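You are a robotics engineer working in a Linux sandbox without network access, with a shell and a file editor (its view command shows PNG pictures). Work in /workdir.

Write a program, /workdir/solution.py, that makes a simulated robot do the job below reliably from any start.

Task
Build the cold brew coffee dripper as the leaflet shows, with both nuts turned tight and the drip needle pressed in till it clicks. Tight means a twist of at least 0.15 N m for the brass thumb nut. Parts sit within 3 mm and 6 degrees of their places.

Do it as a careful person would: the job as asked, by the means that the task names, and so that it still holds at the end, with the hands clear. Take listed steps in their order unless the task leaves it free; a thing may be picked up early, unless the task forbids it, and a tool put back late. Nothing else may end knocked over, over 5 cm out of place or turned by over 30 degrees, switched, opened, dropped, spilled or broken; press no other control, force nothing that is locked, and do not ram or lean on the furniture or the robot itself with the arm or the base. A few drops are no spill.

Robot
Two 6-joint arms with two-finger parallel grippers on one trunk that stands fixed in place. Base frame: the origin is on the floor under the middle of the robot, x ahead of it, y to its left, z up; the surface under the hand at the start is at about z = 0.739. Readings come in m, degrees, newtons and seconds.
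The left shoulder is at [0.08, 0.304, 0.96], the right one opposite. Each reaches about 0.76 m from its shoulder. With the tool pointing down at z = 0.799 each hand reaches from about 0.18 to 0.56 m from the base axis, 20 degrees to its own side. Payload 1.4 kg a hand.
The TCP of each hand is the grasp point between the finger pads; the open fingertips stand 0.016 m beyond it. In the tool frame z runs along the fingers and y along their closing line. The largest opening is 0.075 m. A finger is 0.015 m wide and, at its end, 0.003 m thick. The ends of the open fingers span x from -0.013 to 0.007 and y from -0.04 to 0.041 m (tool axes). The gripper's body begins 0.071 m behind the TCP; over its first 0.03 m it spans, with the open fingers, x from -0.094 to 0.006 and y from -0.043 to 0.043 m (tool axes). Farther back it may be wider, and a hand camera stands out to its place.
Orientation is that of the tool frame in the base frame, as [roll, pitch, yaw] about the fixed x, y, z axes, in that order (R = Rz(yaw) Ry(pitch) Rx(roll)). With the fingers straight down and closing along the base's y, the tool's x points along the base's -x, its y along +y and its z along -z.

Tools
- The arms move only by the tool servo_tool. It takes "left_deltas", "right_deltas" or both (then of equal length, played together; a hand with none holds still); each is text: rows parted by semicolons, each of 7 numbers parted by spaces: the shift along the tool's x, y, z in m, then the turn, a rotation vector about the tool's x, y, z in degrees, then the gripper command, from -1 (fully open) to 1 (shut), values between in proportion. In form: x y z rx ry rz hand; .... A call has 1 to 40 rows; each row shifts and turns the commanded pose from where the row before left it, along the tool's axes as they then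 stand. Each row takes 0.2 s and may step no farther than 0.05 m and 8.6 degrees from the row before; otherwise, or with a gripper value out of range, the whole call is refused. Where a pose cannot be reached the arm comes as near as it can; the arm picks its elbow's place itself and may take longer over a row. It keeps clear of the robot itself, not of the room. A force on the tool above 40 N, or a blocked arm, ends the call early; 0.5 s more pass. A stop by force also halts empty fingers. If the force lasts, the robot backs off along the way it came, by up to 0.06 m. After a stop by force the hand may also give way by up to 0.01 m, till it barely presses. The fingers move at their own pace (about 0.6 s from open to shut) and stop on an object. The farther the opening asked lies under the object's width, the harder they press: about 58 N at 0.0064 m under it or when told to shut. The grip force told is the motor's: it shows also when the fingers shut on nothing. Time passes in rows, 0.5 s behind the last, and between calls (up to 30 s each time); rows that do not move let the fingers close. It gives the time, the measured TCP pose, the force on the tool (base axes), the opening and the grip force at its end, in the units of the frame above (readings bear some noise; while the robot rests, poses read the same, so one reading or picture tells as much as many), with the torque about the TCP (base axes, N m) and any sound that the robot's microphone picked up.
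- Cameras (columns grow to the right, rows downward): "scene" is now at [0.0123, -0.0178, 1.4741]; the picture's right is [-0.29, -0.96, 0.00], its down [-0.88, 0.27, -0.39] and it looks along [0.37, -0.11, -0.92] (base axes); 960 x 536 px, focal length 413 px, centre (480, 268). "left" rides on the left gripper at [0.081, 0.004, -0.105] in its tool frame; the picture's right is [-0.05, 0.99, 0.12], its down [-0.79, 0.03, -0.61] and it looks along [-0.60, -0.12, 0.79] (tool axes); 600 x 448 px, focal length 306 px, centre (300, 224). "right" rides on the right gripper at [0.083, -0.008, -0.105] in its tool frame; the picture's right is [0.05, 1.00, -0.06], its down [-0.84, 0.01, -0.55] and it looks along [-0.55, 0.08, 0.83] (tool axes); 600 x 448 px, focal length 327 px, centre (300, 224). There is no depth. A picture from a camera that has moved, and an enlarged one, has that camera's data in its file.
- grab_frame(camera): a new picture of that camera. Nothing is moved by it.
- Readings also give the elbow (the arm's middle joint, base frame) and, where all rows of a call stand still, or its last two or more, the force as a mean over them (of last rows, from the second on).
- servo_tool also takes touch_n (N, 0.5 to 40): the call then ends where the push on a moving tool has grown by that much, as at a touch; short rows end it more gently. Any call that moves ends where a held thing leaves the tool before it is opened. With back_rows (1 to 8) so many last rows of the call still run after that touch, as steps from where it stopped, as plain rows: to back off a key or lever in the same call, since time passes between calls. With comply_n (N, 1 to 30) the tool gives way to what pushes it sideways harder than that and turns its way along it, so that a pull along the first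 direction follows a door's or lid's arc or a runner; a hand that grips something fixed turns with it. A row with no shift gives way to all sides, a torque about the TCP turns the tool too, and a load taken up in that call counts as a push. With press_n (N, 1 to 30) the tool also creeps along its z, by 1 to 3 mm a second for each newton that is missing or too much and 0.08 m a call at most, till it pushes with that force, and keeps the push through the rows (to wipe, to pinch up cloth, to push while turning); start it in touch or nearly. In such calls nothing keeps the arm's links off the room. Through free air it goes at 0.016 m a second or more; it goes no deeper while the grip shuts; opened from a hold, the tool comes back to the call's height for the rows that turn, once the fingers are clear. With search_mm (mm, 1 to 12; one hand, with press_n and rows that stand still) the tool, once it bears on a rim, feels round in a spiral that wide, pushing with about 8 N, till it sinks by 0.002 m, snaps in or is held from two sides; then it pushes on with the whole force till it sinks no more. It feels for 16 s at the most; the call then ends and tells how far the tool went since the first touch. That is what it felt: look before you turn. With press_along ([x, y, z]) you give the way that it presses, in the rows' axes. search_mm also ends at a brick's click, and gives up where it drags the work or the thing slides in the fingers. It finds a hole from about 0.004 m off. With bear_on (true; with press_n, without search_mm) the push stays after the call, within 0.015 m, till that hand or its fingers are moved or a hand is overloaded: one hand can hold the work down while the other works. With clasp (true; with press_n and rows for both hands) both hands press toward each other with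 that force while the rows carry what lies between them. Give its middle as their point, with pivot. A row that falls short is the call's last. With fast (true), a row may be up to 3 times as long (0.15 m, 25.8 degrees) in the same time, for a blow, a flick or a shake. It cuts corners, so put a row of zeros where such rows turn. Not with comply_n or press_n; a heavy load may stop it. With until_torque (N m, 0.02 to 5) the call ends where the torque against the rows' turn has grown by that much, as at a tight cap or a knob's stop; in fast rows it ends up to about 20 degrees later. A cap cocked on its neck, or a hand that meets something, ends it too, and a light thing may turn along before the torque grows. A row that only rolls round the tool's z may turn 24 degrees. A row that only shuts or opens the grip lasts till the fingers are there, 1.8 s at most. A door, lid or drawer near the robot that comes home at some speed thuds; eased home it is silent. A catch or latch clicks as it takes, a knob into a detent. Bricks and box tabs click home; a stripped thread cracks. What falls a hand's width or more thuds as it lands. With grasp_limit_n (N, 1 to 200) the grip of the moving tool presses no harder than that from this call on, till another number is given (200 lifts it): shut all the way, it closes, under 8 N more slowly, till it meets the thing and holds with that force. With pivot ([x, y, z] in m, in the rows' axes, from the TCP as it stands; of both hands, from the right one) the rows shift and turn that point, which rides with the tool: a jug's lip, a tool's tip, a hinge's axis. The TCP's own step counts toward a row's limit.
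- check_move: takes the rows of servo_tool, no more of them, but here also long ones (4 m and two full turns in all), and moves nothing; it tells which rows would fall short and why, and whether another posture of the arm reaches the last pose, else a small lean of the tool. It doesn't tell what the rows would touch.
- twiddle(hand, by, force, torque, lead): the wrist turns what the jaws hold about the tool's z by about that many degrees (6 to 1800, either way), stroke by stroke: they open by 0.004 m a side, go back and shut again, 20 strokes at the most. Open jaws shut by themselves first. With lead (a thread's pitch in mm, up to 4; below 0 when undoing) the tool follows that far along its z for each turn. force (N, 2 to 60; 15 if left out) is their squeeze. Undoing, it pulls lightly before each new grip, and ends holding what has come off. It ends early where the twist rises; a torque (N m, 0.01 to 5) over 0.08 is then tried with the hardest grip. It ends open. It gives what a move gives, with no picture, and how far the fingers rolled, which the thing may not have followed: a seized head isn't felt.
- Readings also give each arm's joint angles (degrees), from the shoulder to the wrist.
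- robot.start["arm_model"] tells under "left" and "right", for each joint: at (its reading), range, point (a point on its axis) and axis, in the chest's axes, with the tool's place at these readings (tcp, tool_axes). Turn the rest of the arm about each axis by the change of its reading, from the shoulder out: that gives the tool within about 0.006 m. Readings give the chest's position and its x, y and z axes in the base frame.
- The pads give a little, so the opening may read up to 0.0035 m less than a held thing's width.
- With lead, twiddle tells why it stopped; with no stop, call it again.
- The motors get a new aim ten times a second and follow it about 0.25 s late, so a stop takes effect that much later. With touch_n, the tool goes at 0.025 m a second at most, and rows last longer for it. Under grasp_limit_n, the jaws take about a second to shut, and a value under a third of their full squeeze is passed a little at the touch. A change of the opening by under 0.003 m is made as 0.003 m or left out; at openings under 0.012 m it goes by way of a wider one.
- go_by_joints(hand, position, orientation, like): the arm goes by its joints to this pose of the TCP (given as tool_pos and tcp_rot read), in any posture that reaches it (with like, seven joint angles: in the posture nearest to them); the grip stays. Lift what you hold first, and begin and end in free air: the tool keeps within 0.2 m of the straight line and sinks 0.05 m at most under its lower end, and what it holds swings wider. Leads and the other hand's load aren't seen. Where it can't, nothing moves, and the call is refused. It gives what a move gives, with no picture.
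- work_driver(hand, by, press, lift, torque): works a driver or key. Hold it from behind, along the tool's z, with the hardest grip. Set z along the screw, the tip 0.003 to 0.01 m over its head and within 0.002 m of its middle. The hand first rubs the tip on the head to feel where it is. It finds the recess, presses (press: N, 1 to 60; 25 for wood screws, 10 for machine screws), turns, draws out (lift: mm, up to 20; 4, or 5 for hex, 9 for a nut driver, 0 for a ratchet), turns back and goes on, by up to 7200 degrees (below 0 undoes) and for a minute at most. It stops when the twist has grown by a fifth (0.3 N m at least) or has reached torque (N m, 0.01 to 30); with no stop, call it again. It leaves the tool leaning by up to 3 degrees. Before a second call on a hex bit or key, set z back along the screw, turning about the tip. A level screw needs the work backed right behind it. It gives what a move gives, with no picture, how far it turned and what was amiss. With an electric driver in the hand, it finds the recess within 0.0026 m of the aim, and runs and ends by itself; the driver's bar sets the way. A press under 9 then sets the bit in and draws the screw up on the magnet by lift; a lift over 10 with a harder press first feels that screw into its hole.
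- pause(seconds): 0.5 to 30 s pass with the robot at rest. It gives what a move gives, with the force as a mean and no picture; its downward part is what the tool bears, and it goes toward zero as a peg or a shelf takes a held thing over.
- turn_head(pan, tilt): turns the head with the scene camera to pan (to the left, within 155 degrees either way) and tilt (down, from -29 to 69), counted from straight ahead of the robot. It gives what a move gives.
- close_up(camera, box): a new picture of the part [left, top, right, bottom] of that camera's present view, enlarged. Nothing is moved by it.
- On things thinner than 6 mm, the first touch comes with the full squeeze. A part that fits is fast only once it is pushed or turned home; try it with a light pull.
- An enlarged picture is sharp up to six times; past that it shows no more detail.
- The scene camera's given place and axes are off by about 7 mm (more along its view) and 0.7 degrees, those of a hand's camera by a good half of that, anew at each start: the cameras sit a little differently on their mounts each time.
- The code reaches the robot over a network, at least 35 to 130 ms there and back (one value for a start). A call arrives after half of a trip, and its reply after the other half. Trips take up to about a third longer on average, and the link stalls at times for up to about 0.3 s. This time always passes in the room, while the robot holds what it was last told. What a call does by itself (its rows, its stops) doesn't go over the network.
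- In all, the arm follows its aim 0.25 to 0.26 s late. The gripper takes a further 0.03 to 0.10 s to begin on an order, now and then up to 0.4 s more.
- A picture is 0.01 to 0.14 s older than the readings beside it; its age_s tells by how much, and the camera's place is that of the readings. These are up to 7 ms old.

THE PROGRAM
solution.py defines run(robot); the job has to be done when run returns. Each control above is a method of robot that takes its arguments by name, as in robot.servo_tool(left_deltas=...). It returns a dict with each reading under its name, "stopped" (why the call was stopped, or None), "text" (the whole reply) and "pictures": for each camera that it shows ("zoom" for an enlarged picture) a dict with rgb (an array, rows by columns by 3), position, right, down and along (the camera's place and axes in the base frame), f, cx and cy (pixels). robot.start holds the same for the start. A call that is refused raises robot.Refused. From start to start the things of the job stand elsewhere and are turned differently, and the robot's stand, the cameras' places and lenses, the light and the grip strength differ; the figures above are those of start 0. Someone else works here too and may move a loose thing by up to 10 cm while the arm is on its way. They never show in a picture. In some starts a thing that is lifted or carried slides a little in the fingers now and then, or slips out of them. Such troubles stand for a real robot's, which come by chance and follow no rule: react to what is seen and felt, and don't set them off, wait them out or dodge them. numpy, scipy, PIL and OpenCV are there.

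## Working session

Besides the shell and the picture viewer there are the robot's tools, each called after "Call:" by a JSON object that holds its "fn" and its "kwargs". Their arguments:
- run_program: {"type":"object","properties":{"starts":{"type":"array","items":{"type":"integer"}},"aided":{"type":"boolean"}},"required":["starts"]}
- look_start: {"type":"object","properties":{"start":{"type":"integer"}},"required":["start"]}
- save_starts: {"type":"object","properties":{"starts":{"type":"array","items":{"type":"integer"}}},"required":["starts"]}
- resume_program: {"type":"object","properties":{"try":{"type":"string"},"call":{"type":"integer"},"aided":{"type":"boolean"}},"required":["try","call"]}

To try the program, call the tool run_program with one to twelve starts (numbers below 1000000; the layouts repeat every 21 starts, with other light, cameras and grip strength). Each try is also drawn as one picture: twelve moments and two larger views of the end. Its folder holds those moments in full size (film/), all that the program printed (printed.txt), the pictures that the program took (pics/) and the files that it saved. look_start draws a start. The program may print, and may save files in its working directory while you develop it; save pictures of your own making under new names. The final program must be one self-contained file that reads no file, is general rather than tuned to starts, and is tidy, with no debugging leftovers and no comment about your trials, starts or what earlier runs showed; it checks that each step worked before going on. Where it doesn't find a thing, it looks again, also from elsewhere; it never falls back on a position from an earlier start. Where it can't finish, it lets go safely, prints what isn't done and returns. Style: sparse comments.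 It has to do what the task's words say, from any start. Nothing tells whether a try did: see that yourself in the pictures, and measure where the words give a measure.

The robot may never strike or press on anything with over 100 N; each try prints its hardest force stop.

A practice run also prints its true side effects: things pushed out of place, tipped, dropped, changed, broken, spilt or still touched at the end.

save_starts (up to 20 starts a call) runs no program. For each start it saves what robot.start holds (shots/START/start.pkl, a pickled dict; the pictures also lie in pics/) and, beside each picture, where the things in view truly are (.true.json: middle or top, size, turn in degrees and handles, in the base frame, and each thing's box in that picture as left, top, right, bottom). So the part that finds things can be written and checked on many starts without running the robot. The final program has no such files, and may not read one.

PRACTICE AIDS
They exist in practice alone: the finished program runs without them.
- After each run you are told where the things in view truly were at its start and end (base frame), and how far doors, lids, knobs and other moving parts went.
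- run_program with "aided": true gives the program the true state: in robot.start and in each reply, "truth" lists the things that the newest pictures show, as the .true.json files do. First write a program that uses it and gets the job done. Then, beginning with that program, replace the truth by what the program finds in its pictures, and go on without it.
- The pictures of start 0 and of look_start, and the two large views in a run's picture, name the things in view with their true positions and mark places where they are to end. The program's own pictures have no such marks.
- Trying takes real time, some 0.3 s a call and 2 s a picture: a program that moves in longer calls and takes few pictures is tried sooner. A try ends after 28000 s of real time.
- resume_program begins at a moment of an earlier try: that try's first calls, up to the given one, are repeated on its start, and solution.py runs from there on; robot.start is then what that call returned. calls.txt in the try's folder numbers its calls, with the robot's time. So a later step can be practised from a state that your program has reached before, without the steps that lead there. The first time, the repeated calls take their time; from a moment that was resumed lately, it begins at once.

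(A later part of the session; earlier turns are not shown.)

Call:
{"fn": "run_program", "kwargs": {"starts": [117,118,119,120,121,122,123,124,125], "aided": true}}

```text
start 117: the program ran to its end; ended at 14 s after 15 calls; force stops 0; side effects: none; picture: runs/012_start117/film.png
truly, at the start (base frame, m): dripper base middle [0.305, 0.124, 0.751], turned -169.0 degrees; long post middle [0.605, 0.34, 0.823], turned -14.0 degrees; short post middle [0.6, 0.294, 0.803], turned -175.0 degrees; long post middle [0.609, 0.386, 0.823], turned 90.0 degrees; short post middle [0.595, 0.247, 0.803], turned 74.0 degrees; dripper shelf middle [0.442, -0.051, 0.758], turned -40.0 degrees; dripper shelf middle [0.439, -0.148, 0.758], turned -41.0 degrees; cork cup middle [0.482, 0.298, 0.754], turned 90.0 degrees; coffee beaker middle [0.522, 0.135, 0.781], turned 47.0 degrees; beaker funnel middle [0.398, 0.414, 0.75], turned 151.0 degrees; amber grounds glass middle [0.781, 0.349, 0.77], turned 148.0 degrees; steel filter middle [0.397, 0.293, 0.763], turned 22.0 degrees; shower dish middle [0.596, 0.556, 0.747], turned -139.0 degrees; blue water flask middle [0.309, -0.314, 0.777], turned -28.0 degrees; flask lid middle [0.559, -0.297, 0.746], turned 169.0 degrees; brass thumb nut middle [0.496, -0.245, 0.746], turned -70.0 degrees
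truly, at the end (base frame, m): dripper base middle [0.305, 0.124, 0.751], turned -169.0 degrees; long post middle [0.605, 0.34, 0.823], turned -14.0 degrees; short post middle [0.6, 0.294, 0.803], turned -175.0 degrees; long post middle [0.609, 0.386, 0.823], turned 90.0 degrees; short post middle [0.595, 0.247, 0.803], turned 74.0 degrees; dripper shelf middle [0.442, -0.051, 0.758], turned -40.0 degrees; dripper shelf middle [0.439, -0.148, 0.758], turned -41.0 degrees; cork cup middle [0.482, 0.298, 0.754], turned 90.0 degrees; coffee beaker middle [0.522, 0.135, 0.781], turned 47.0 degrees; beaker funnel middle [0.398, 0.414, 0.75], turned 151.0 degrees; amber grounds glass middle [0.781, 0.349, 0.77], turned 148.0 degrees; steel filter middle [0.397, 0.293, 0.763], turned 22.0 degrees; shower dish middle [0.596, 0.556, 0.747], turned -139.0 degrees; blue water flask middle [0.309, -0.314, 0.777], turned -28.0 degrees; flask lid middle [0.559, -0.297, 0.746], turned 169.0 degrees; brass thumb nut middle [0.496, -0.245, 0.746], turned -70.0 degrees

start 118: the program ran to its end; ended at 13 s after 15 calls; force stops 0; side effects: none; picture: runs/012_start118/film.png
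truly, at the start (base frame, m): dripper base middle [0.343, 0.011, 0.754], turned -166.0 degrees; long post middle [0.594, 0.275, 0.822], turned 70.0 degrees; short post middle [0.578, 0.234, 0.803], turned -100.0 degrees; long post middle [0.609, 0.316, 0.822], turned -102.0 degrees; short post middle [0.563, 0.193, 0.803], turned -107.0 degrees; dripper shelf middle [0.498, -0.173, 0.762], turned 18.0 degrees; dripper shelf middle [0.513, -0.275, 0.76], turned 0.0 degrees; cork cup middle [0.411, -0.341, 0.757], turned 167.0 degrees; coffee beaker middle [0.492, 0.483, 0.783], turned 6.0 degrees; beaker funnel middle [0.355, 0.3, 0.753], turned 179.0 degrees; amber grounds glass middle [0.689, 0.436, 0.772], turned 39.0 degrees; steel filter middle [0.314, 0.209, 0.766], turned 77.0 degrees; shower dish middle [0.64, -0.038, 0.75], turned 69.0 degrees; blue water flask middle [0.786, 0.307, 0.779], turned -76.0 degrees; flask lid middle [0.484, 0.39, 0.75], turned -108.0 degrees; brass thumb nut middle [0.537, 0.106, 0.75], turned -44.0 degrees
truly, at the end (base frame, m): dripper base middle [0.343, 0.011, 0.754], turned -166.0 degrees; long post middle [0.594, 0.275, 0.822], turned 70.0 degrees; short post middle [0.578, 0.234, 0.803], turned -100.0 degrees; long post middle [0.609, 0.316, 0.822], turned -102.0 degrees; short post middle [0.563, 0.193, 0.803], turned -107.0 degrees; dripper shelf middle [0.498, -0.173, 0.762], turned 18.0 degrees; dripper shelf middle [0.513, -0.275, 0.76], turned 0.0 degrees; cork cup middle [0.411, -0.341, 0.757], turned 167.0 degrees; coffee beaker middle [0.492, 0.483, 0.783], turned 6.0 degrees; beaker funnel middle [0.355, 0.3, 0.753], turned 179.0 degrees; amber grounds glass middle [0.689, 0.436, 0.772], turned 39.0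 degrees; steel filter middle [0.314, 0.209, 0.766], turned 77.0 degrees; shower dish middle [0.64, -0.038, 0.75], turned 69.0 degrees; blue water flask middle [0.786, 0.307, 0.779], turned -76.0 degrees; flask lid middle [0.484, 0.39, 0.75], turned -108.0 degrees; brass thumb nut middle [0.537, 0.106, 0.75], turned -44.0 degrees

start 119: the program ran to its end; ended at 15 s after 15 calls; force stops 0; side effects: none; picture: runs/012_start119/film.png
truly, at the start (base frame, m): dripper base middle [0.251, 0.052, 0.75], turned 41.0 degrees; long post middle [0.57, 0.303, 0.822], turned 64.0 degrees; short post middle [0.553, 0.259, 0.802], turned -14.0 degrees; long post middle [0.587, 0.347, 0.822], turned 165.0 degrees; short post middle [0.537, 0.215, 0.802], turned 69.0 degrees; dripper shelf middle [0.459, -0.161, 0.751], turned -4.0 degrees; dripper shelf middle [0.47, -0.243, 0.757], turned -5.0 degrees; cork cup middle [0.289, 0.242, 0.753], turned -168.0 degrees; coffee beaker middle [0.771, 0.388, 0.78], turned -89.0 degrees; beaker funnel middle [0.475, 0.491, 0.749], turned -15.0 degrees; amber grounds glass middle [0.282, 0.389, 0.769], turned -111.0 degrees; steel filter middle [0.478, 0.313, 0.762], turned -23.0 degrees; shower dish middle [0.456, 0.123, 0.746], turned -169.0 degrees; blue water flask middle [0.293, -0.239, 0.776], turned -40.0 degrees; flask lid middle [0.401, -0.423, 0.745], turned 77.0 degrees; brass thumb nut middle [0.228, -0.177, 0.745], turned -85.0 degrees
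truly, at the end (base frame, m): dripper base middle [0.251, 0.052, 0.75], turned 41.0 degrees; long post middle [0.57, 0.303, 0.822], turned 64.0 degrees; short post middle [0.553, 0.259, 0.802], turned -14.0 degrees; long post middle [0.587, 0.347, 0.822], turned 165.0 degrees; short post middle [0.537, 0.215, 0.802], turned 69.0 degrees; dripper shelf middle [0.459, -0.161, 0.751], turned -4.0 degrees; dripper shelf middle [0.47, -0.243, 0.757], turned -5.0 degrees; cork cup middle [0.289, 0.242, 0.753], turned -168.0 degrees; coffee beaker middle [0.771, 0.388, 0.78], turned -89.0 degrees; beaker funnel middle [0.475, 0.491, 0.749], turned -15.0 degrees; amber grounds glass middle [0.282, 0.389, 0.769], turned -111.0 degrees; steel filter middle [0.478, 0.313, 0.762], turned -23.0 degrees; shower dish middle [0.456, 0.123, 0.746], turned -169.0 degrees; blue water flask middle [0.293, -0.239, 0.776], turned -40.0 degrees; flask lid middle [0.401, -0.423, 0.745], turned 77.0 degrees; brass thumb nut middle [0.228, -0.177, 0.745], turned -85.0 degrees

start 120: the program ran to its end; ended at 14 s after 15 calls; force stops 0; side effects: none; picture: runs/012_start120/film.png
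truly, at the start (base frame, m): dripper base middle [0.307, 0.097, 0.759], turned -180.0 degrees; long post middle [0.526, 0.343, 0.829], turned 159.0 degrees; short post middle [0.504, 0.303, 0.809], turned 70.0 degrees; long post middle [0.549, 0.383, 0.829], turned 61.0 degrees; short post middle [0.481, 0.263, 0.809], turned -130.0 degrees; dripper shelf middle [0.462, -0.08, 0.767], turned -3.0 degrees; dripper shelf middle [0.422, -0.194, 0.767], turned -37.0 degrees; cork cup middle [0.421, 0.333, 0.762], turned 70.0 degrees; coffee beaker middle [0.59, -0.096, 0.788], turned 93.0 degrees; beaker funnel middle [0.36, 0.447, 0.757], turned 144.0 degrees; amber grounds glass middle [0.223, 0.262, 0.777], turned -14.0 degrees; steel filter middle [0.604, 0.123, 0.771], turned 125.0 degrees; shower dish middle [0.671, 0.377, 0.755], turned 97.0 degrees; blue water flask middle [0.476, 0.609, 0.784], turned 161.0 degrees; flask lid middle [0.565, -0.338, 0.754], turned -107.0 degrees; brass thumb nut middle [0.325, -0.16, 0.754], turned 125.0 degrees
truly, at the end (base frame, m): dripper base middle [0.307, 0.097, 0.759], turned -180.0 degrees; long post middle [0.526, 0.343, 0.829], turned 159.0 degrees; short post middle [0.504, 0.303, 0.809], turned 70.0 degrees; long post middle [0.549, 0.383, 0.829], turned 61.0 degrees; short post middle [0.481, 0.263, 0.809], turned -130.0 degrees; dripper shelf middle [0.462, -0.08, 0.767], turned -3.0 degrees; dripper shelf middle [0.422, -0.194, 0.767], turned -37.0 degrees; cork cup middle [0.421, 0.333, 0.762], turned 70.0 degrees; coffee beaker middle [0.59, -0.096, 0.788], turned 93.0 degrees; beaker funnel middle [0.36, 0.447, 0.757], turned 144.0 degrees; amber grounds glass middle [0.223, 0.262, 0.777], turned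 -14.0 degrees; steel filter middle [0.604, 0.123, 0.771], turned 125.0 degrees; shower dish middle [0.671, 0.377, 0.755], turned 97.0 degrees; blue water flask middle [0.476, 0.609, 0.784], turned 161.0 degrees; flask lid middle [0.565, -0.338, 0.754], turned -107.0 degrees; brass thumb nut middle [0.325, -0.16, 0.754], turned 125.0 degrees

start 121: the program ran to its end; ended at 13 s after 15 calls; force stops 0; side effects: none; picture: runs/012_start121/film.png
truly, at the start (base frame, m): dripper base middle [0.405, -0.024, 0.748], turned 155.0 degrees; long post middle [0.609, 0.183, 0.82], turned -73.0 degrees; short post middle [0.62, 0.137, 0.8], turned 92.0 degrees; long post middle [0.598, 0.229, 0.82], turned 98.0 degrees; short post middle [0.63, 0.092, 0.8], turned 2.0 degrees; dripper shelf middle [0.548, -0.179, 0.757], turned -32.0 degrees; dripper shelf middle [0.529, -0.289, 0.757], turned 158.0 degrees; cork cup middle [0.781, 0.274, 0.751], turned 63.0 degrees; coffee beaker middle [0.342, 0.188, 0.778], turned 29.0 degrees; beaker funnel middle [0.605, -0.054, 0.747], turned -137.0 degrees; amber grounds glass middle [0.468, 0.299, 0.767], turned -154.0 degrees; steel filter middle [0.34, -0.151, 0.76], turned 123.0 degrees; shower dish middle [0.415, -0.38, 0.744], turned -81.0 degrees; blue water flask middle [0.291, 0.306, 0.774], turned 162.0 degrees; flask lid middle [0.486, 0.2, 0.743], turned -138.0 degrees; brass thumb nut middle [0.285, -0.33, 0.743], turned -97.0 degrees
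truly, at the end (base frame, m): dripper base middle [0.405, -0.024, 0.748], turned 155.0 degrees; long post middle [0.609, 0.183, 0.82], turned -73.0 degrees; short post middle [0.62, 0.137, 0.8], turned 92.0 degrees; long post middle [0.598, 0.229, 0.82], turned 98.0 degrees; short post middle [0.63, 0.092, 0.8], turned 2.0 degrees; dripper shelf middle [0.548, -0.179, 0.757], turned -32.0 degrees; dripper shelf middle [0.529, -0.289, 0.757], turned 158.0 degrees; cork cup middle [0.781, 0.274, 0.751], turned 63.0 degrees; coffee beaker middle [0.342, 0.188, 0.778], turned 29.0 degrees; beaker funnel middle [0.605, -0.054, 0.747], turned -137.0 degrees; amber grounds glass middle [0.468, 0.299, 0.767], turned -154.0 degrees; steel filter middle [0.34, -0.151, 0.76], turned 123.0 degrees; shower dish middle [0.415, -0.38, 0.744], turned -81.0 degrees; blue water flask middle [0.291, 0.306, 0.774], turned 162.0 degrees; flask lid middle [0.486, 0.2, 0.743], turned -138.0 degrees; brass thumb nut middle [0.619, -0.42, 0.743], turned -142.0 degrees

start 122: the program ran to its end; ended at 14 s after 15 calls; force stops 0; side effects: none; picture: runs/012_start122/film.png
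truly, at the start (base frame, m): dripper base middle [0.481, 0.106, 0.757], turned -176.0 degrees; long post middle [0.62, 0.362, 0.831], turned -10.0 degrees; short post middle [0.612, 0.314, 0.811], turned 70.0 degrees; long post middle [0.628, 0.409, 0.831], turned -16.0 degrees; short post middle [0.604, 0.266, 0.811], turned 1.0 degrees; dripper shelf middle [0.513, -0.041, 0.765], turned -33.0 degrees; dripper shelf middle [0.494, -0.165, 0.765], turned 155.0 degrees; cork cup middle [0.427, 0.544, 0.76], turned 6.0 degrees; coffee beaker middle [0.473, 0.381, 0.788], turned 84.0 degrees; beaker funnel middle [0.259, 0.313, 0.756], turned -35.0 degrees; amber grounds glass middle [0.39, 0.276, 0.777], turned -33.0 degrees; steel filter middle [0.639, -0.135, 0.77], turned -180.0 degrees; shower dish middle [0.319, 0.18, 0.753], turned -148.0 degrees; blue water flask middle [0.294, 0.502, 0.784], turned 144.0 degrees; flask lid middle [0.336, -0.137, 0.752], turned -153.0 degrees; brass thumb nut middle [0.408, -0.221, 0.752], turned -86.0 degrees
truly, at the end (base frame, m): dripper base middle [0.481, 0.106, 0.757], turned -176.0 degrees; long post middle [0.62, 0.362, 0.831], turned -10.0 degrees; short post middle [0.612, 0.314, 0.811], turned 70.0 degrees; long post middle [0.628, 0.409, 0.831], turned -16.0 degrees; short post middle [0.604, 0.266, 0.811], turned 1.0 degrees; dripper shelf middle [0.513, -0.041, 0.765], turned -33.0 degrees; dripper shelf middle [0.494, -0.165, 0.765], turned 155.0 degrees; cork cup middle [0.427, 0.544, 0.76], turned 6.0 degrees; coffee beaker middle [0.473, 0.381, 0.788], turned 84.0 degrees; beaker funnel middle [0.259, 0.313, 0.756], turned -35.0 degrees; amber grounds glass middle [0.39, 0.276, 0.777], turned -33.0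 degrees; steel filter middle [0.639, -0.135, 0.77], turned -180.0 degrees; shower dish middle [0.319, 0.18, 0.753], turned -148.0 degrees; blue water flask middle [0.294, 0.502, 0.784], turned 144.0 degrees; flask lid middle [0.336, -0.137, 0.752], turned -153.0 degrees; brass thumb nut middle [0.408, -0.221, 0.752], turned -86.0 degrees

start 123: the program ran to its end; ended at 11 s after 15 calls; force stops 0; side effects: none; picture: runs/012_start123/film.png
truly, at the start (base frame, m): dripper base middle [0.533, 0.1, 0.755], turned -7.0 degrees; long post middle [0.593, 0.295, 0.821], turned 102.0 degrees; short post middle [0.596, 0.252, 0.802], turned 100.0 degrees; long post middle [0.59, 0.338, 0.821], turned 94.0 degrees; short post middle [0.599, 0.209, 0.802], turned -168.0 degrees; dripper shelf middle [0.457, -0.135, 0.763], turned -53.0 degrees; dripper shelf middle [0.372, -0.211, 0.763], turned 148.0 degrees; cork cup middle [0.356, 0.345, 0.757], turned 102.0 degrees; coffee beaker middle [0.501, 0.517, 0.782], turned 110.0 degrees; beaker funnel middle [0.282, -0.271, 0.753], turned -11.0 degrees; amber grounds glass middle [0.646, 0.458, 0.772], turned -5.0 degrees; steel filter middle [0.479, 0.37, 0.766], turned -120.0 degrees; shower dish middle [0.228, 0.134, 0.751], turned 17.0 degrees; blue water flask middle [0.529, -0.032, 0.778], turned 56.0 degrees; flask lid middle [0.572, -0.359, 0.75], turned -148.0 degrees; brass thumb nut middle [0.244, -0.051, 0.75], turned 58.0 degrees
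truly, at the end (base frame, m): dripper base middle [0.533, 0.1, 0.755], turned -7.0 degrees; long post middle [0.593, 0.295, 0.821], turned 102.0 degrees; short post middle [0.596, 0.252, 0.802], turned 100.0 degrees; long post middle [0.59, 0.338, 0.821], turned 94.0 degrees; short post middle [0.599, 0.209, 0.802], turned -168.0 degrees; dripper shelf middle [0.457, -0.135, 0.763], turned -53.0 degrees; dripper shelf middle [0.372, -0.211, 0.763], turned 148.0 degrees; cork cup middle [0.356, 0.345, 0.757], turned 102.0 degrees; coffee beaker middle [0.501, 0.517, 0.782], turned 110.0 degrees; beaker funnel middle [0.282, -0.271, 0.753], turned -11.0 degrees; amber grounds glass middle [0.646, 0.458, 0.772], turned -5.0 degrees; steel filter middle [0.479, 0.37, 0.766], turned -120.0 degrees; shower dish middle [0.228, 0.134, 0.751], turned 17.0 degrees; blue water flask middle [0.529, -0.032, 0.778], turned 56.0 degrees; flask lid middle [0.572, -0.359, 0.75], turned -148.0 degrees; brass thumb nut middle [0.312, 0.128, 0.75], turned -10.0 degrees

start 124: the program ran to its end; ended at 11 s after 15 calls; force stops 0; side effects: none; picture: runs/012_start124/film.png
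truly, at the start (base frame, m): dripper base middle [0.438, 0.12, 0.761], turned -100.0 degrees; long post middle [0.597, 0.384, 0.827], turned -3.0 degrees; short post middle [0.585, 0.348, 0.809], turned -88.0 degrees; long post middle [0.593, 0.427, 0.827], turned 104.0 degrees; short post middle [0.605, 0.299, 0.809], turned -95.0 degrees; dripper shelf middle [0.52, -0.058, 0.771], turned -17.0 degrees; dripper shelf middle [0.492, -0.158, 0.771], turned -158.0 degrees; cork cup middle [0.32, 0.188, 0.764], turned 74.0 degrees; coffee beaker middle [0.237, 0.333, 0.789], turned -140.0 degrees; beaker funnel middle [0.473, 0.268, 0.76], turned -87.0 degrees; amber grounds glass middle [0.377, -0.287, 0.779], turned -120.0 degrees; steel filter middle [0.632, 0.176, 0.772], turned -162.0 degrees; shower dish middle [0.303, 0.51, 0.758], turned 114.0 degrees; blue water flask middle [0.399, 0.448, 0.785], turned -12.0 degrees; flask lid middle [0.644, -0.07, 0.757], turned -18.0 degrees; brass thumb nut middle [0.578, 0.082, 0.757], turned 127.0 degrees
truly, at the end (base frame, m): dripper base middle [0.438, 0.12, 0.761], turned -100.0 degrees; long post middle [0.597, 0.384, 0.827], turned -3.0 degrees; short post middle [0.585, 0.348, 0.809], turned -88.0 degrees; long post middle [0.593, 0.427, 0.827], turned 104.0 degrees; short post middle [0.605, 0.299, 0.809], turned -95.0 degrees; dripper shelf middle [0.52, -0.058, 0.771], turned -17.0 degrees; dripper shelf middle [0.492, -0.158, 0.771], turned -158.0 degrees; cork cup middle [0.32, 0.188, 0.764], turned 74.0 degrees; coffee beaker middle [0.237, 0.333, 0.789], turned -140.0 degrees; beaker funnel middle [0.473, 0.268, 0.76], turned -87.0 degrees; amber grounds glass middle [0.377, -0.287, 0.779],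 turned -120.0 degrees; steel filter middle [0.632, 0.176, 0.772], turned -162.0 degrees; shower dish middle [0.303, 0.51, 0.758], turned 114.0 degrees; blue water flask middle [0.399, 0.448, 0.785], turned -12.0 degrees; flask lid middle [0.644, -0.07, 0.757], turned -18.0 degrees; brass thumb nut middle [0.578, 0.082, 0.757], turned 127.0 degrees

start 125: the program ran to its end; ended at 13 s after 15 calls; force stops 0; side effects: none; picture: runs/012_start125/film.png
truly, at the start (base frame, m): dripper base middle [0.556, 0.071, 0.749], turned 104.0 degrees; long post middle [0.427, 0.317, 0.816], turned -81.0 degrees; short post middle [0.428, 0.273, 0.797], turned -10.0 degrees; long post middle [0.427, 0.36, 0.816], turned 90.0 degrees; short post middle [0.444, 0.225, 0.797], turned -94.0 degrees; dripper shelf middle [0.515, -0.138, 0.758], turned -42.0 degrees; dripper shelf middle [0.471, -0.263, 0.758], turned -38.0 degrees; cork cup middle [0.288, 0.517, 0.751], turned 50.0 degrees; coffee beaker middle [0.512, 0.518, 0.777], turned -84.0 degrees; beaker funnel middle [0.643, -0.267, 0.747], turned -166.0 degrees; amber grounds glass middle [0.249, 0.332, 0.766], turned 180.0 degrees; steel filter middle [0.375, -0.134, 0.76], turned -44.0 degrees; shower dish middle [0.559, -0.362, 0.745], turned 98.0 degrees; blue water flask middle [0.213, 0.132, 0.773], turned -68.0 degrees; flask lid middle [0.66, 0.472, 0.744], turned 19.0 degrees; brass thumb nut middle [0.277, 0.382, 0.744], turned -129.0 degrees
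truly, at the end (base frame, m): dripper base middle [0.556, 0.071, 0.749], turned 104.0 degrees; long post middle [0.427, 0.317, 0.816], turned -81.0 degrees; short post middle [0.428, 0.273, 0.797], turned -10.0 degrees; long post middle [0.427, 0.36, 0.816], turned 90.0 degrees; short post middle [0.444, 0.225, 0.797], turned -94.0 degrees; dripper shelf middle [0.515, -0.138, 0.758], turned -42.0 degrees; dripper shelf middle [0.471, -0.263, 0.758], turned -38.0 degrees; cork cup middle [0.288, 0.517, 0.751], turned 50.0 degrees; coffee beaker middle [0.512, 0.518, 0.777], turned -84.0 degrees; beaker funnel middle [0.643, -0.267, 0.747], turned -166.0 degrees; amber grounds glass middle [0.249, 0.332, 0.766], turned 180.0 degrees; steel filter middle [0.375, -0.134, 0.76], turned -44.0 degrees; shower dish middle [0.559, -0.362, 0.745], turned 98.0 degrees; blue water flask middle [0.213, 0.132, 0.773], turned -68.0 degrees; flask lid middle [0.66, 0.472, 0.744], turned 19.0 degrees; brass thumb nut middle [0.277, 0.382, 0.744], turned -129.0 degrees
```

```bash
cd /workdir && ls && wc -l src/*.py
```

```text
exp
pics
runs
shots
solution.py
src
start0
tools
  108 src/a_geom.py
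   67 src/b_kin.py
   66 src/c_body.py
  266 src/c_shapes.py
  220 src/d_fit.py
    7 src/dev.py
  259 src/e_world.py
  220 src/f_find.py
 1213 total
```

```bash
cd /workdir && cat src/a_geom.py src/b_kin.py src/dev.py src/c_body.py
```

```text
from functools import cached_property, lru_cache

import cv2
import numpy as np
from scipy.spatial import ConvexHull

UP = np.array([0.0, 0.0, 1.0])
DEG = np.pi / 180
MM = 0.001


# ---------------------------------------------------------------- geometry

def unit(v):
    return v / (np.linalg.norm(v, axis=-1, keepdims=True) + 1e-12)


def norm(v):
    return float(np.linalg.norm(v))


def rot(vec):
    return cv2.Rodrigues(np.asarray(vec, float))[0]


def rotvec(R):
    w = np.array([R[2, 1] - R[1, 2], R[0, 2] - R[2, 0], R[1, 0] - R[0, 1]]) / 2
    sin, cos = norm(w), (np.trace(R) - 1) / 2
    if cos < -0.99:
        return cv2.Rodrigues(np.ascontiguousarray(R))[0].ravel()
    return w * (np.arctan2(sin, cos) / sin if sin > 1e-9 else 1.0)


def rx(a):
    c, s = np.cos(a), np.sin(a)
    return np.array([[1, 0, 0], [0, c, -s], [0, s, c]])


def ry(a):
    c, s = np.cos(a), np.sin(a)
    return np.array([[c, 0, s], [0, 1, 0], [-s, 0, c]])


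def rz(a):
    c, s = np.cos(a), np.sin(a)
    return np.array([[c, -s, 0], [s, c, 0], [0, 0, 1]])


def frame(p=(0, 0, 0), R=None):
    T = np.eye(4)
    T[:3, 3] = p
    if R is not None:
        T[:3, :3] = R
    return T


def inv(T):
    return frame(-T[:3, :3].T @ T[:3, 3], T[:3, :3].T)


def apply(T, P):
    return np.asarray(P, float) @ T[:3, :3].T + T[:3, 3]


def shifted(T, d):
    return frame(T[:3, 3] + d, T[:3, :3])


def raised(T, h):
    return shifted(T, UP * h)


def blend(A, B, t):
    turn = rotvec(A[:3, :3].T @ B[:3, :3])
    return frame(A[:3, 3] + t * (B[:3, 3] - A[:3, 3]), A[:3, :3] @ rot(t * turn))


def gap_between(A, B):
    return norm(A[:3, 3] - B[:3, 3]), norm(rotvec(A[:3, :3].T @ B[:3, :3]))


def wrap(a, period=2 * np.pi):
    return (a + period / 2) % period - period / 2


def yaw_of(T):
    return float(np.arctan2(T[1, 0], T[0, 0]))


def tilt_of(T):
    return float(np.arccos(np.clip(T[2, 2], -1, 1)))


def heading(a):
    return np.array([np.cos(a), np.sin(a), 0.0])


def twist(v):
    return frame(v[:3], rot(v[3:6]))


def scaled(s):
    return np.diag([s, s, s, 1.0])


def note(*a):  # DEV
    import dev  # DEV
    dev.note(*a)  # DEV
from a_geom import *


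# ---------------------------------------------------------------- kinematics

SIDE = {'left': 1, 'right': -1}
TOOL_DOWN = np.diag([-1.0, 1.0, -1.0])
WRIST_TO_TCP = np.array([0.044, 0.0, 0.1663])
UPPER_ARM, FOREARM, FOREARM_RISE = 0.264, np.hypot(0.245, 0.06), np.arctan2(0.06, 0.245)
JOINT_LOW = np.array([-140, -88, 15, -88, -88, -118]) * DEG
JOINT_HIGH = np.array([140, 118, 175, 88, 88, 118]) * DEG


def shoulder(hand):
    return np.array([0.06, 0.3 * SIDE[hand], 0.96])


def bearing(hand, p):
    d = np.asarray(p)[:2] - shoulder(hand)[:2]
    return float(np.arctan2(d[1], d[0]))


def tool_axes(yaw, lean):
    """Fingers leaning from straight down toward the heading `yaw`, closing line level."""
    return rz(yaw) @ ry(-lean) @ TOOL_DOWN


def chain(hand, q):
    """Tool pose, and a point on and the direction of each joint's axis."""
    Z = rz(q[0])
    start = shoulder(hand)
    lift = start + 0.02 * Z[:, 0]
    elbow = lift + UPPER_ARM * (Z @ ry(q[1]))[:, 2]
    bend = elbow + Z @ ry(q[1] + q[2] - np.pi / 2) @ (0.245, 0, 0.06)
    B = Z @ ry(q[1] + q[2] + q[3] - np.pi)
    wrist = bend - 0.074 * B[:, 2]
    R = B @ rx(q[4]) @ rz(q[5]) @ TOOL_DOWN
    points = np.array([start, lift, elbow, bend, wrist, wrist])
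    axes = np.array([UP, Z[:, 1], Z[:, 1], Z[:, 1], B[:, 0], -R[:, 2]])
    return frame(wrist + R @ WRIST_TO_TCP, R), points, axes


def forward(hand, q):
    return chain(hand, q)[0]


def inverse(hand, T, margin=None):
    """Elbow-up joint angles; with a margin, None unless they keep that far from their ends."""
    R = T[:3, :3]
    w = T[:3, 3] - R @ WRIST_TO_TCP - shoulder(hand)
    q1 = np.arctan2(w[1], w[0])
    M = rz(-q1) @ R @ TOOL_DOWN
    pitch = np.arctan2(M[0, 2], M[2, 2])
    q5 = -np.arcsin(np.clip(M[1, 2], -1, 1))
    q6 = np.arctan2(M[1, 0], M[1, 1])
    out = np.hypot(w[0], w[1]) - 0.02 + 0.074 * np.sin(pitch)
    up = w[2] + 0.074 * np.cos(pitch)
    cos = (out ** 2 + up ** 2 - UPPER_ARM ** 2 - FOREARM ** 2) / (2 * UPPER_ARM * FOREARM)
    fold = np.arccos(np.clip(cos, -1, 1))
    q2 = np.arctan2(out, up) - np.arctan2(FOREARM * np.sin(fold), UPPER_ARM + FOREARM * np.cos(fold))
    q3 = fold + FOREARM_RISE
    q = np.array([q1, q2, q3, pitch + np.pi - q2 - q3, q5, q6])
    if margin is not None:
        room = margin * np.array([1, 1, 3, 1, 1, 1])
        if np.any(q < JOINT_LOW + room) or np.any(q > JOINT_HIGH - room):
            return None
    return q
import sys, time, numpy as np
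np.set_printoptions(precision=2,suppress=True,linewidth=220)
OUT=None;STAMP=lambda:''
def note(*a):
    global OUT
    if OUT is None: OUT=open('say.txt','w')
    print(STAMP(),*[('%.4g'%x if isinstance(x,float) else x) for x in a],file=OUT,flush=True)
from c_shapes import *


# ---------------------------------------------------------------- the robot's own body

OPEN = 0.075
FINGER_FRONT = 5.3
# Sections of a finger in mm: z, x of its back edge, y of its inner and of its outer face.
FINGER = np.array([(16, -7, 0, 3.2), (2, -19.3, 0, 5.8), (-10, -30.2, 0.3, 8), (-21.6, -40.8, 1, 12.5),
                   (-39.7, -60, 2.2, 19.7), (-54, -96, 3.2, 24.5), (-64, -96, 3.5, 24.5)])
FINGER_LINES = [((5.3, 3.4, 15.2), (5.4, 7.9, -10.2), 14), ((5.4, 7.9, -10.2), (6.1, 22.8, -47.5), 16),
                ((-7.7, 0.4, 14.8), (-16.7, 0.3, 4.8), 4), ((-16.7, 0.3, 4.8), (-44.4, 2.2, -25.5), 16),
                ((5.5, 0.6, 16.3), (5.6, 1.8, 16.4), 3), ((4, 3.8, -52.8), (-12, 3.8, -52.8), 6)]
CROSSBAR = ((7.3, -30, -63.9), (6.1, -15, -62.6), 8)


def finger_shape(side):
    def section(z, back, inner, outer):
        return [(x, side * y, z) for x in (FINGER_FRONT + 0.7, back - 0.7) for y in (inner - 0.3, outer + 0.7)]
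    return Shape(*[Solid(section(*FINGER[a]) + section(*FINGER[b])) for a, b in ((0, 2), (2, 4), (4, 5), (5, 6))])


def finger_outline(hand, gap):
    """The edges of both fingers that the hand's own camera sees."""
    lines = []
    for side in (-1, 1):
        for a, b, count in FINGER_LINES + [CROSSBAR] * (side == SIDE[hand]):
            lines.append((*[(x, side * (y + gap / 2 / MM), z) for x, y, z in (a, b)], count))
    return Shape(Solid(CARRIAGE.corners / MM - (0, 0, 10), lines))


FINGERS = {side: finger_shape(side) for side in (-1, 1)}
CARRIAGE = Shape(Solid([(x, y, z) for x in (-94, 6) for y in (-62, 62) for z in (-92, -63)]))


@lru_cache(None)
def hand_balls(gap_mm):
    """Centres and radii of balls that fill the gripper, in the tool frame."""
    balls = []
    for z in (15, 11, 6, 0, -7, -15, -24, -34, -44, -55):
        back, inner, outer = (np.interp(-z, -FINGER[:, 0], FINGER[:, k]) for k in (1, 2, 3))
        r = (outer - inner) / 2
        for x in np.linspace(FINGER_FRONT - r, back + r, 2 + int((FINGER_FRONT - back - 2 * r) / max(6, 1.3 * r))):
            balls += [(x, side * (gap_mm / 2 + inner + r), z, r) for side in (-1, 1)]
    balls += [(x, y, -78, 16) for x in (-80, -56, -32, -8) for y in (-36, -12, 12, 36)]
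    balls += [(-44, 0, z, 31) for z in (-110, -140, -170, -195)] + [(-70, 0, -102, 22)]
    return np.array(balls) * MM


def camera_balls(mount):
    """Balls that fill a hand camera and its stalk, in the tool frame."""
    housing = mount[:3, 3] - 0.028 * mount[:3, 2]
    stalk = np.linspace((-0.012, 0, -0.127), housing, 10)[:-1]
    return np.vstack([np.c_[stalk, np.full(len(stalk), 0.008)], np.r_[housing, 0.02]])


def link_balls(points, axes):
    """Balls that fill the wrist, the forearm and the upper arm."""
    lift, elbow, bend, wrist = points[1:5]
    centres = np.vstack([wrist + 0.06 * axes[4], (bend + wrist) / 2 + 0.04 * axes[4],
                         np.linspace(bend, elbow, 7), np.linspace(elbow, lift, 6)[1:]])
    return np.c_[centres, np.r_[0.038, 0.04, np.full(12, 0.046)]]


def moved_balls(T, balls):
    return np.c_[apply(T, balls[:, :3]), balls[:, 3]]
```

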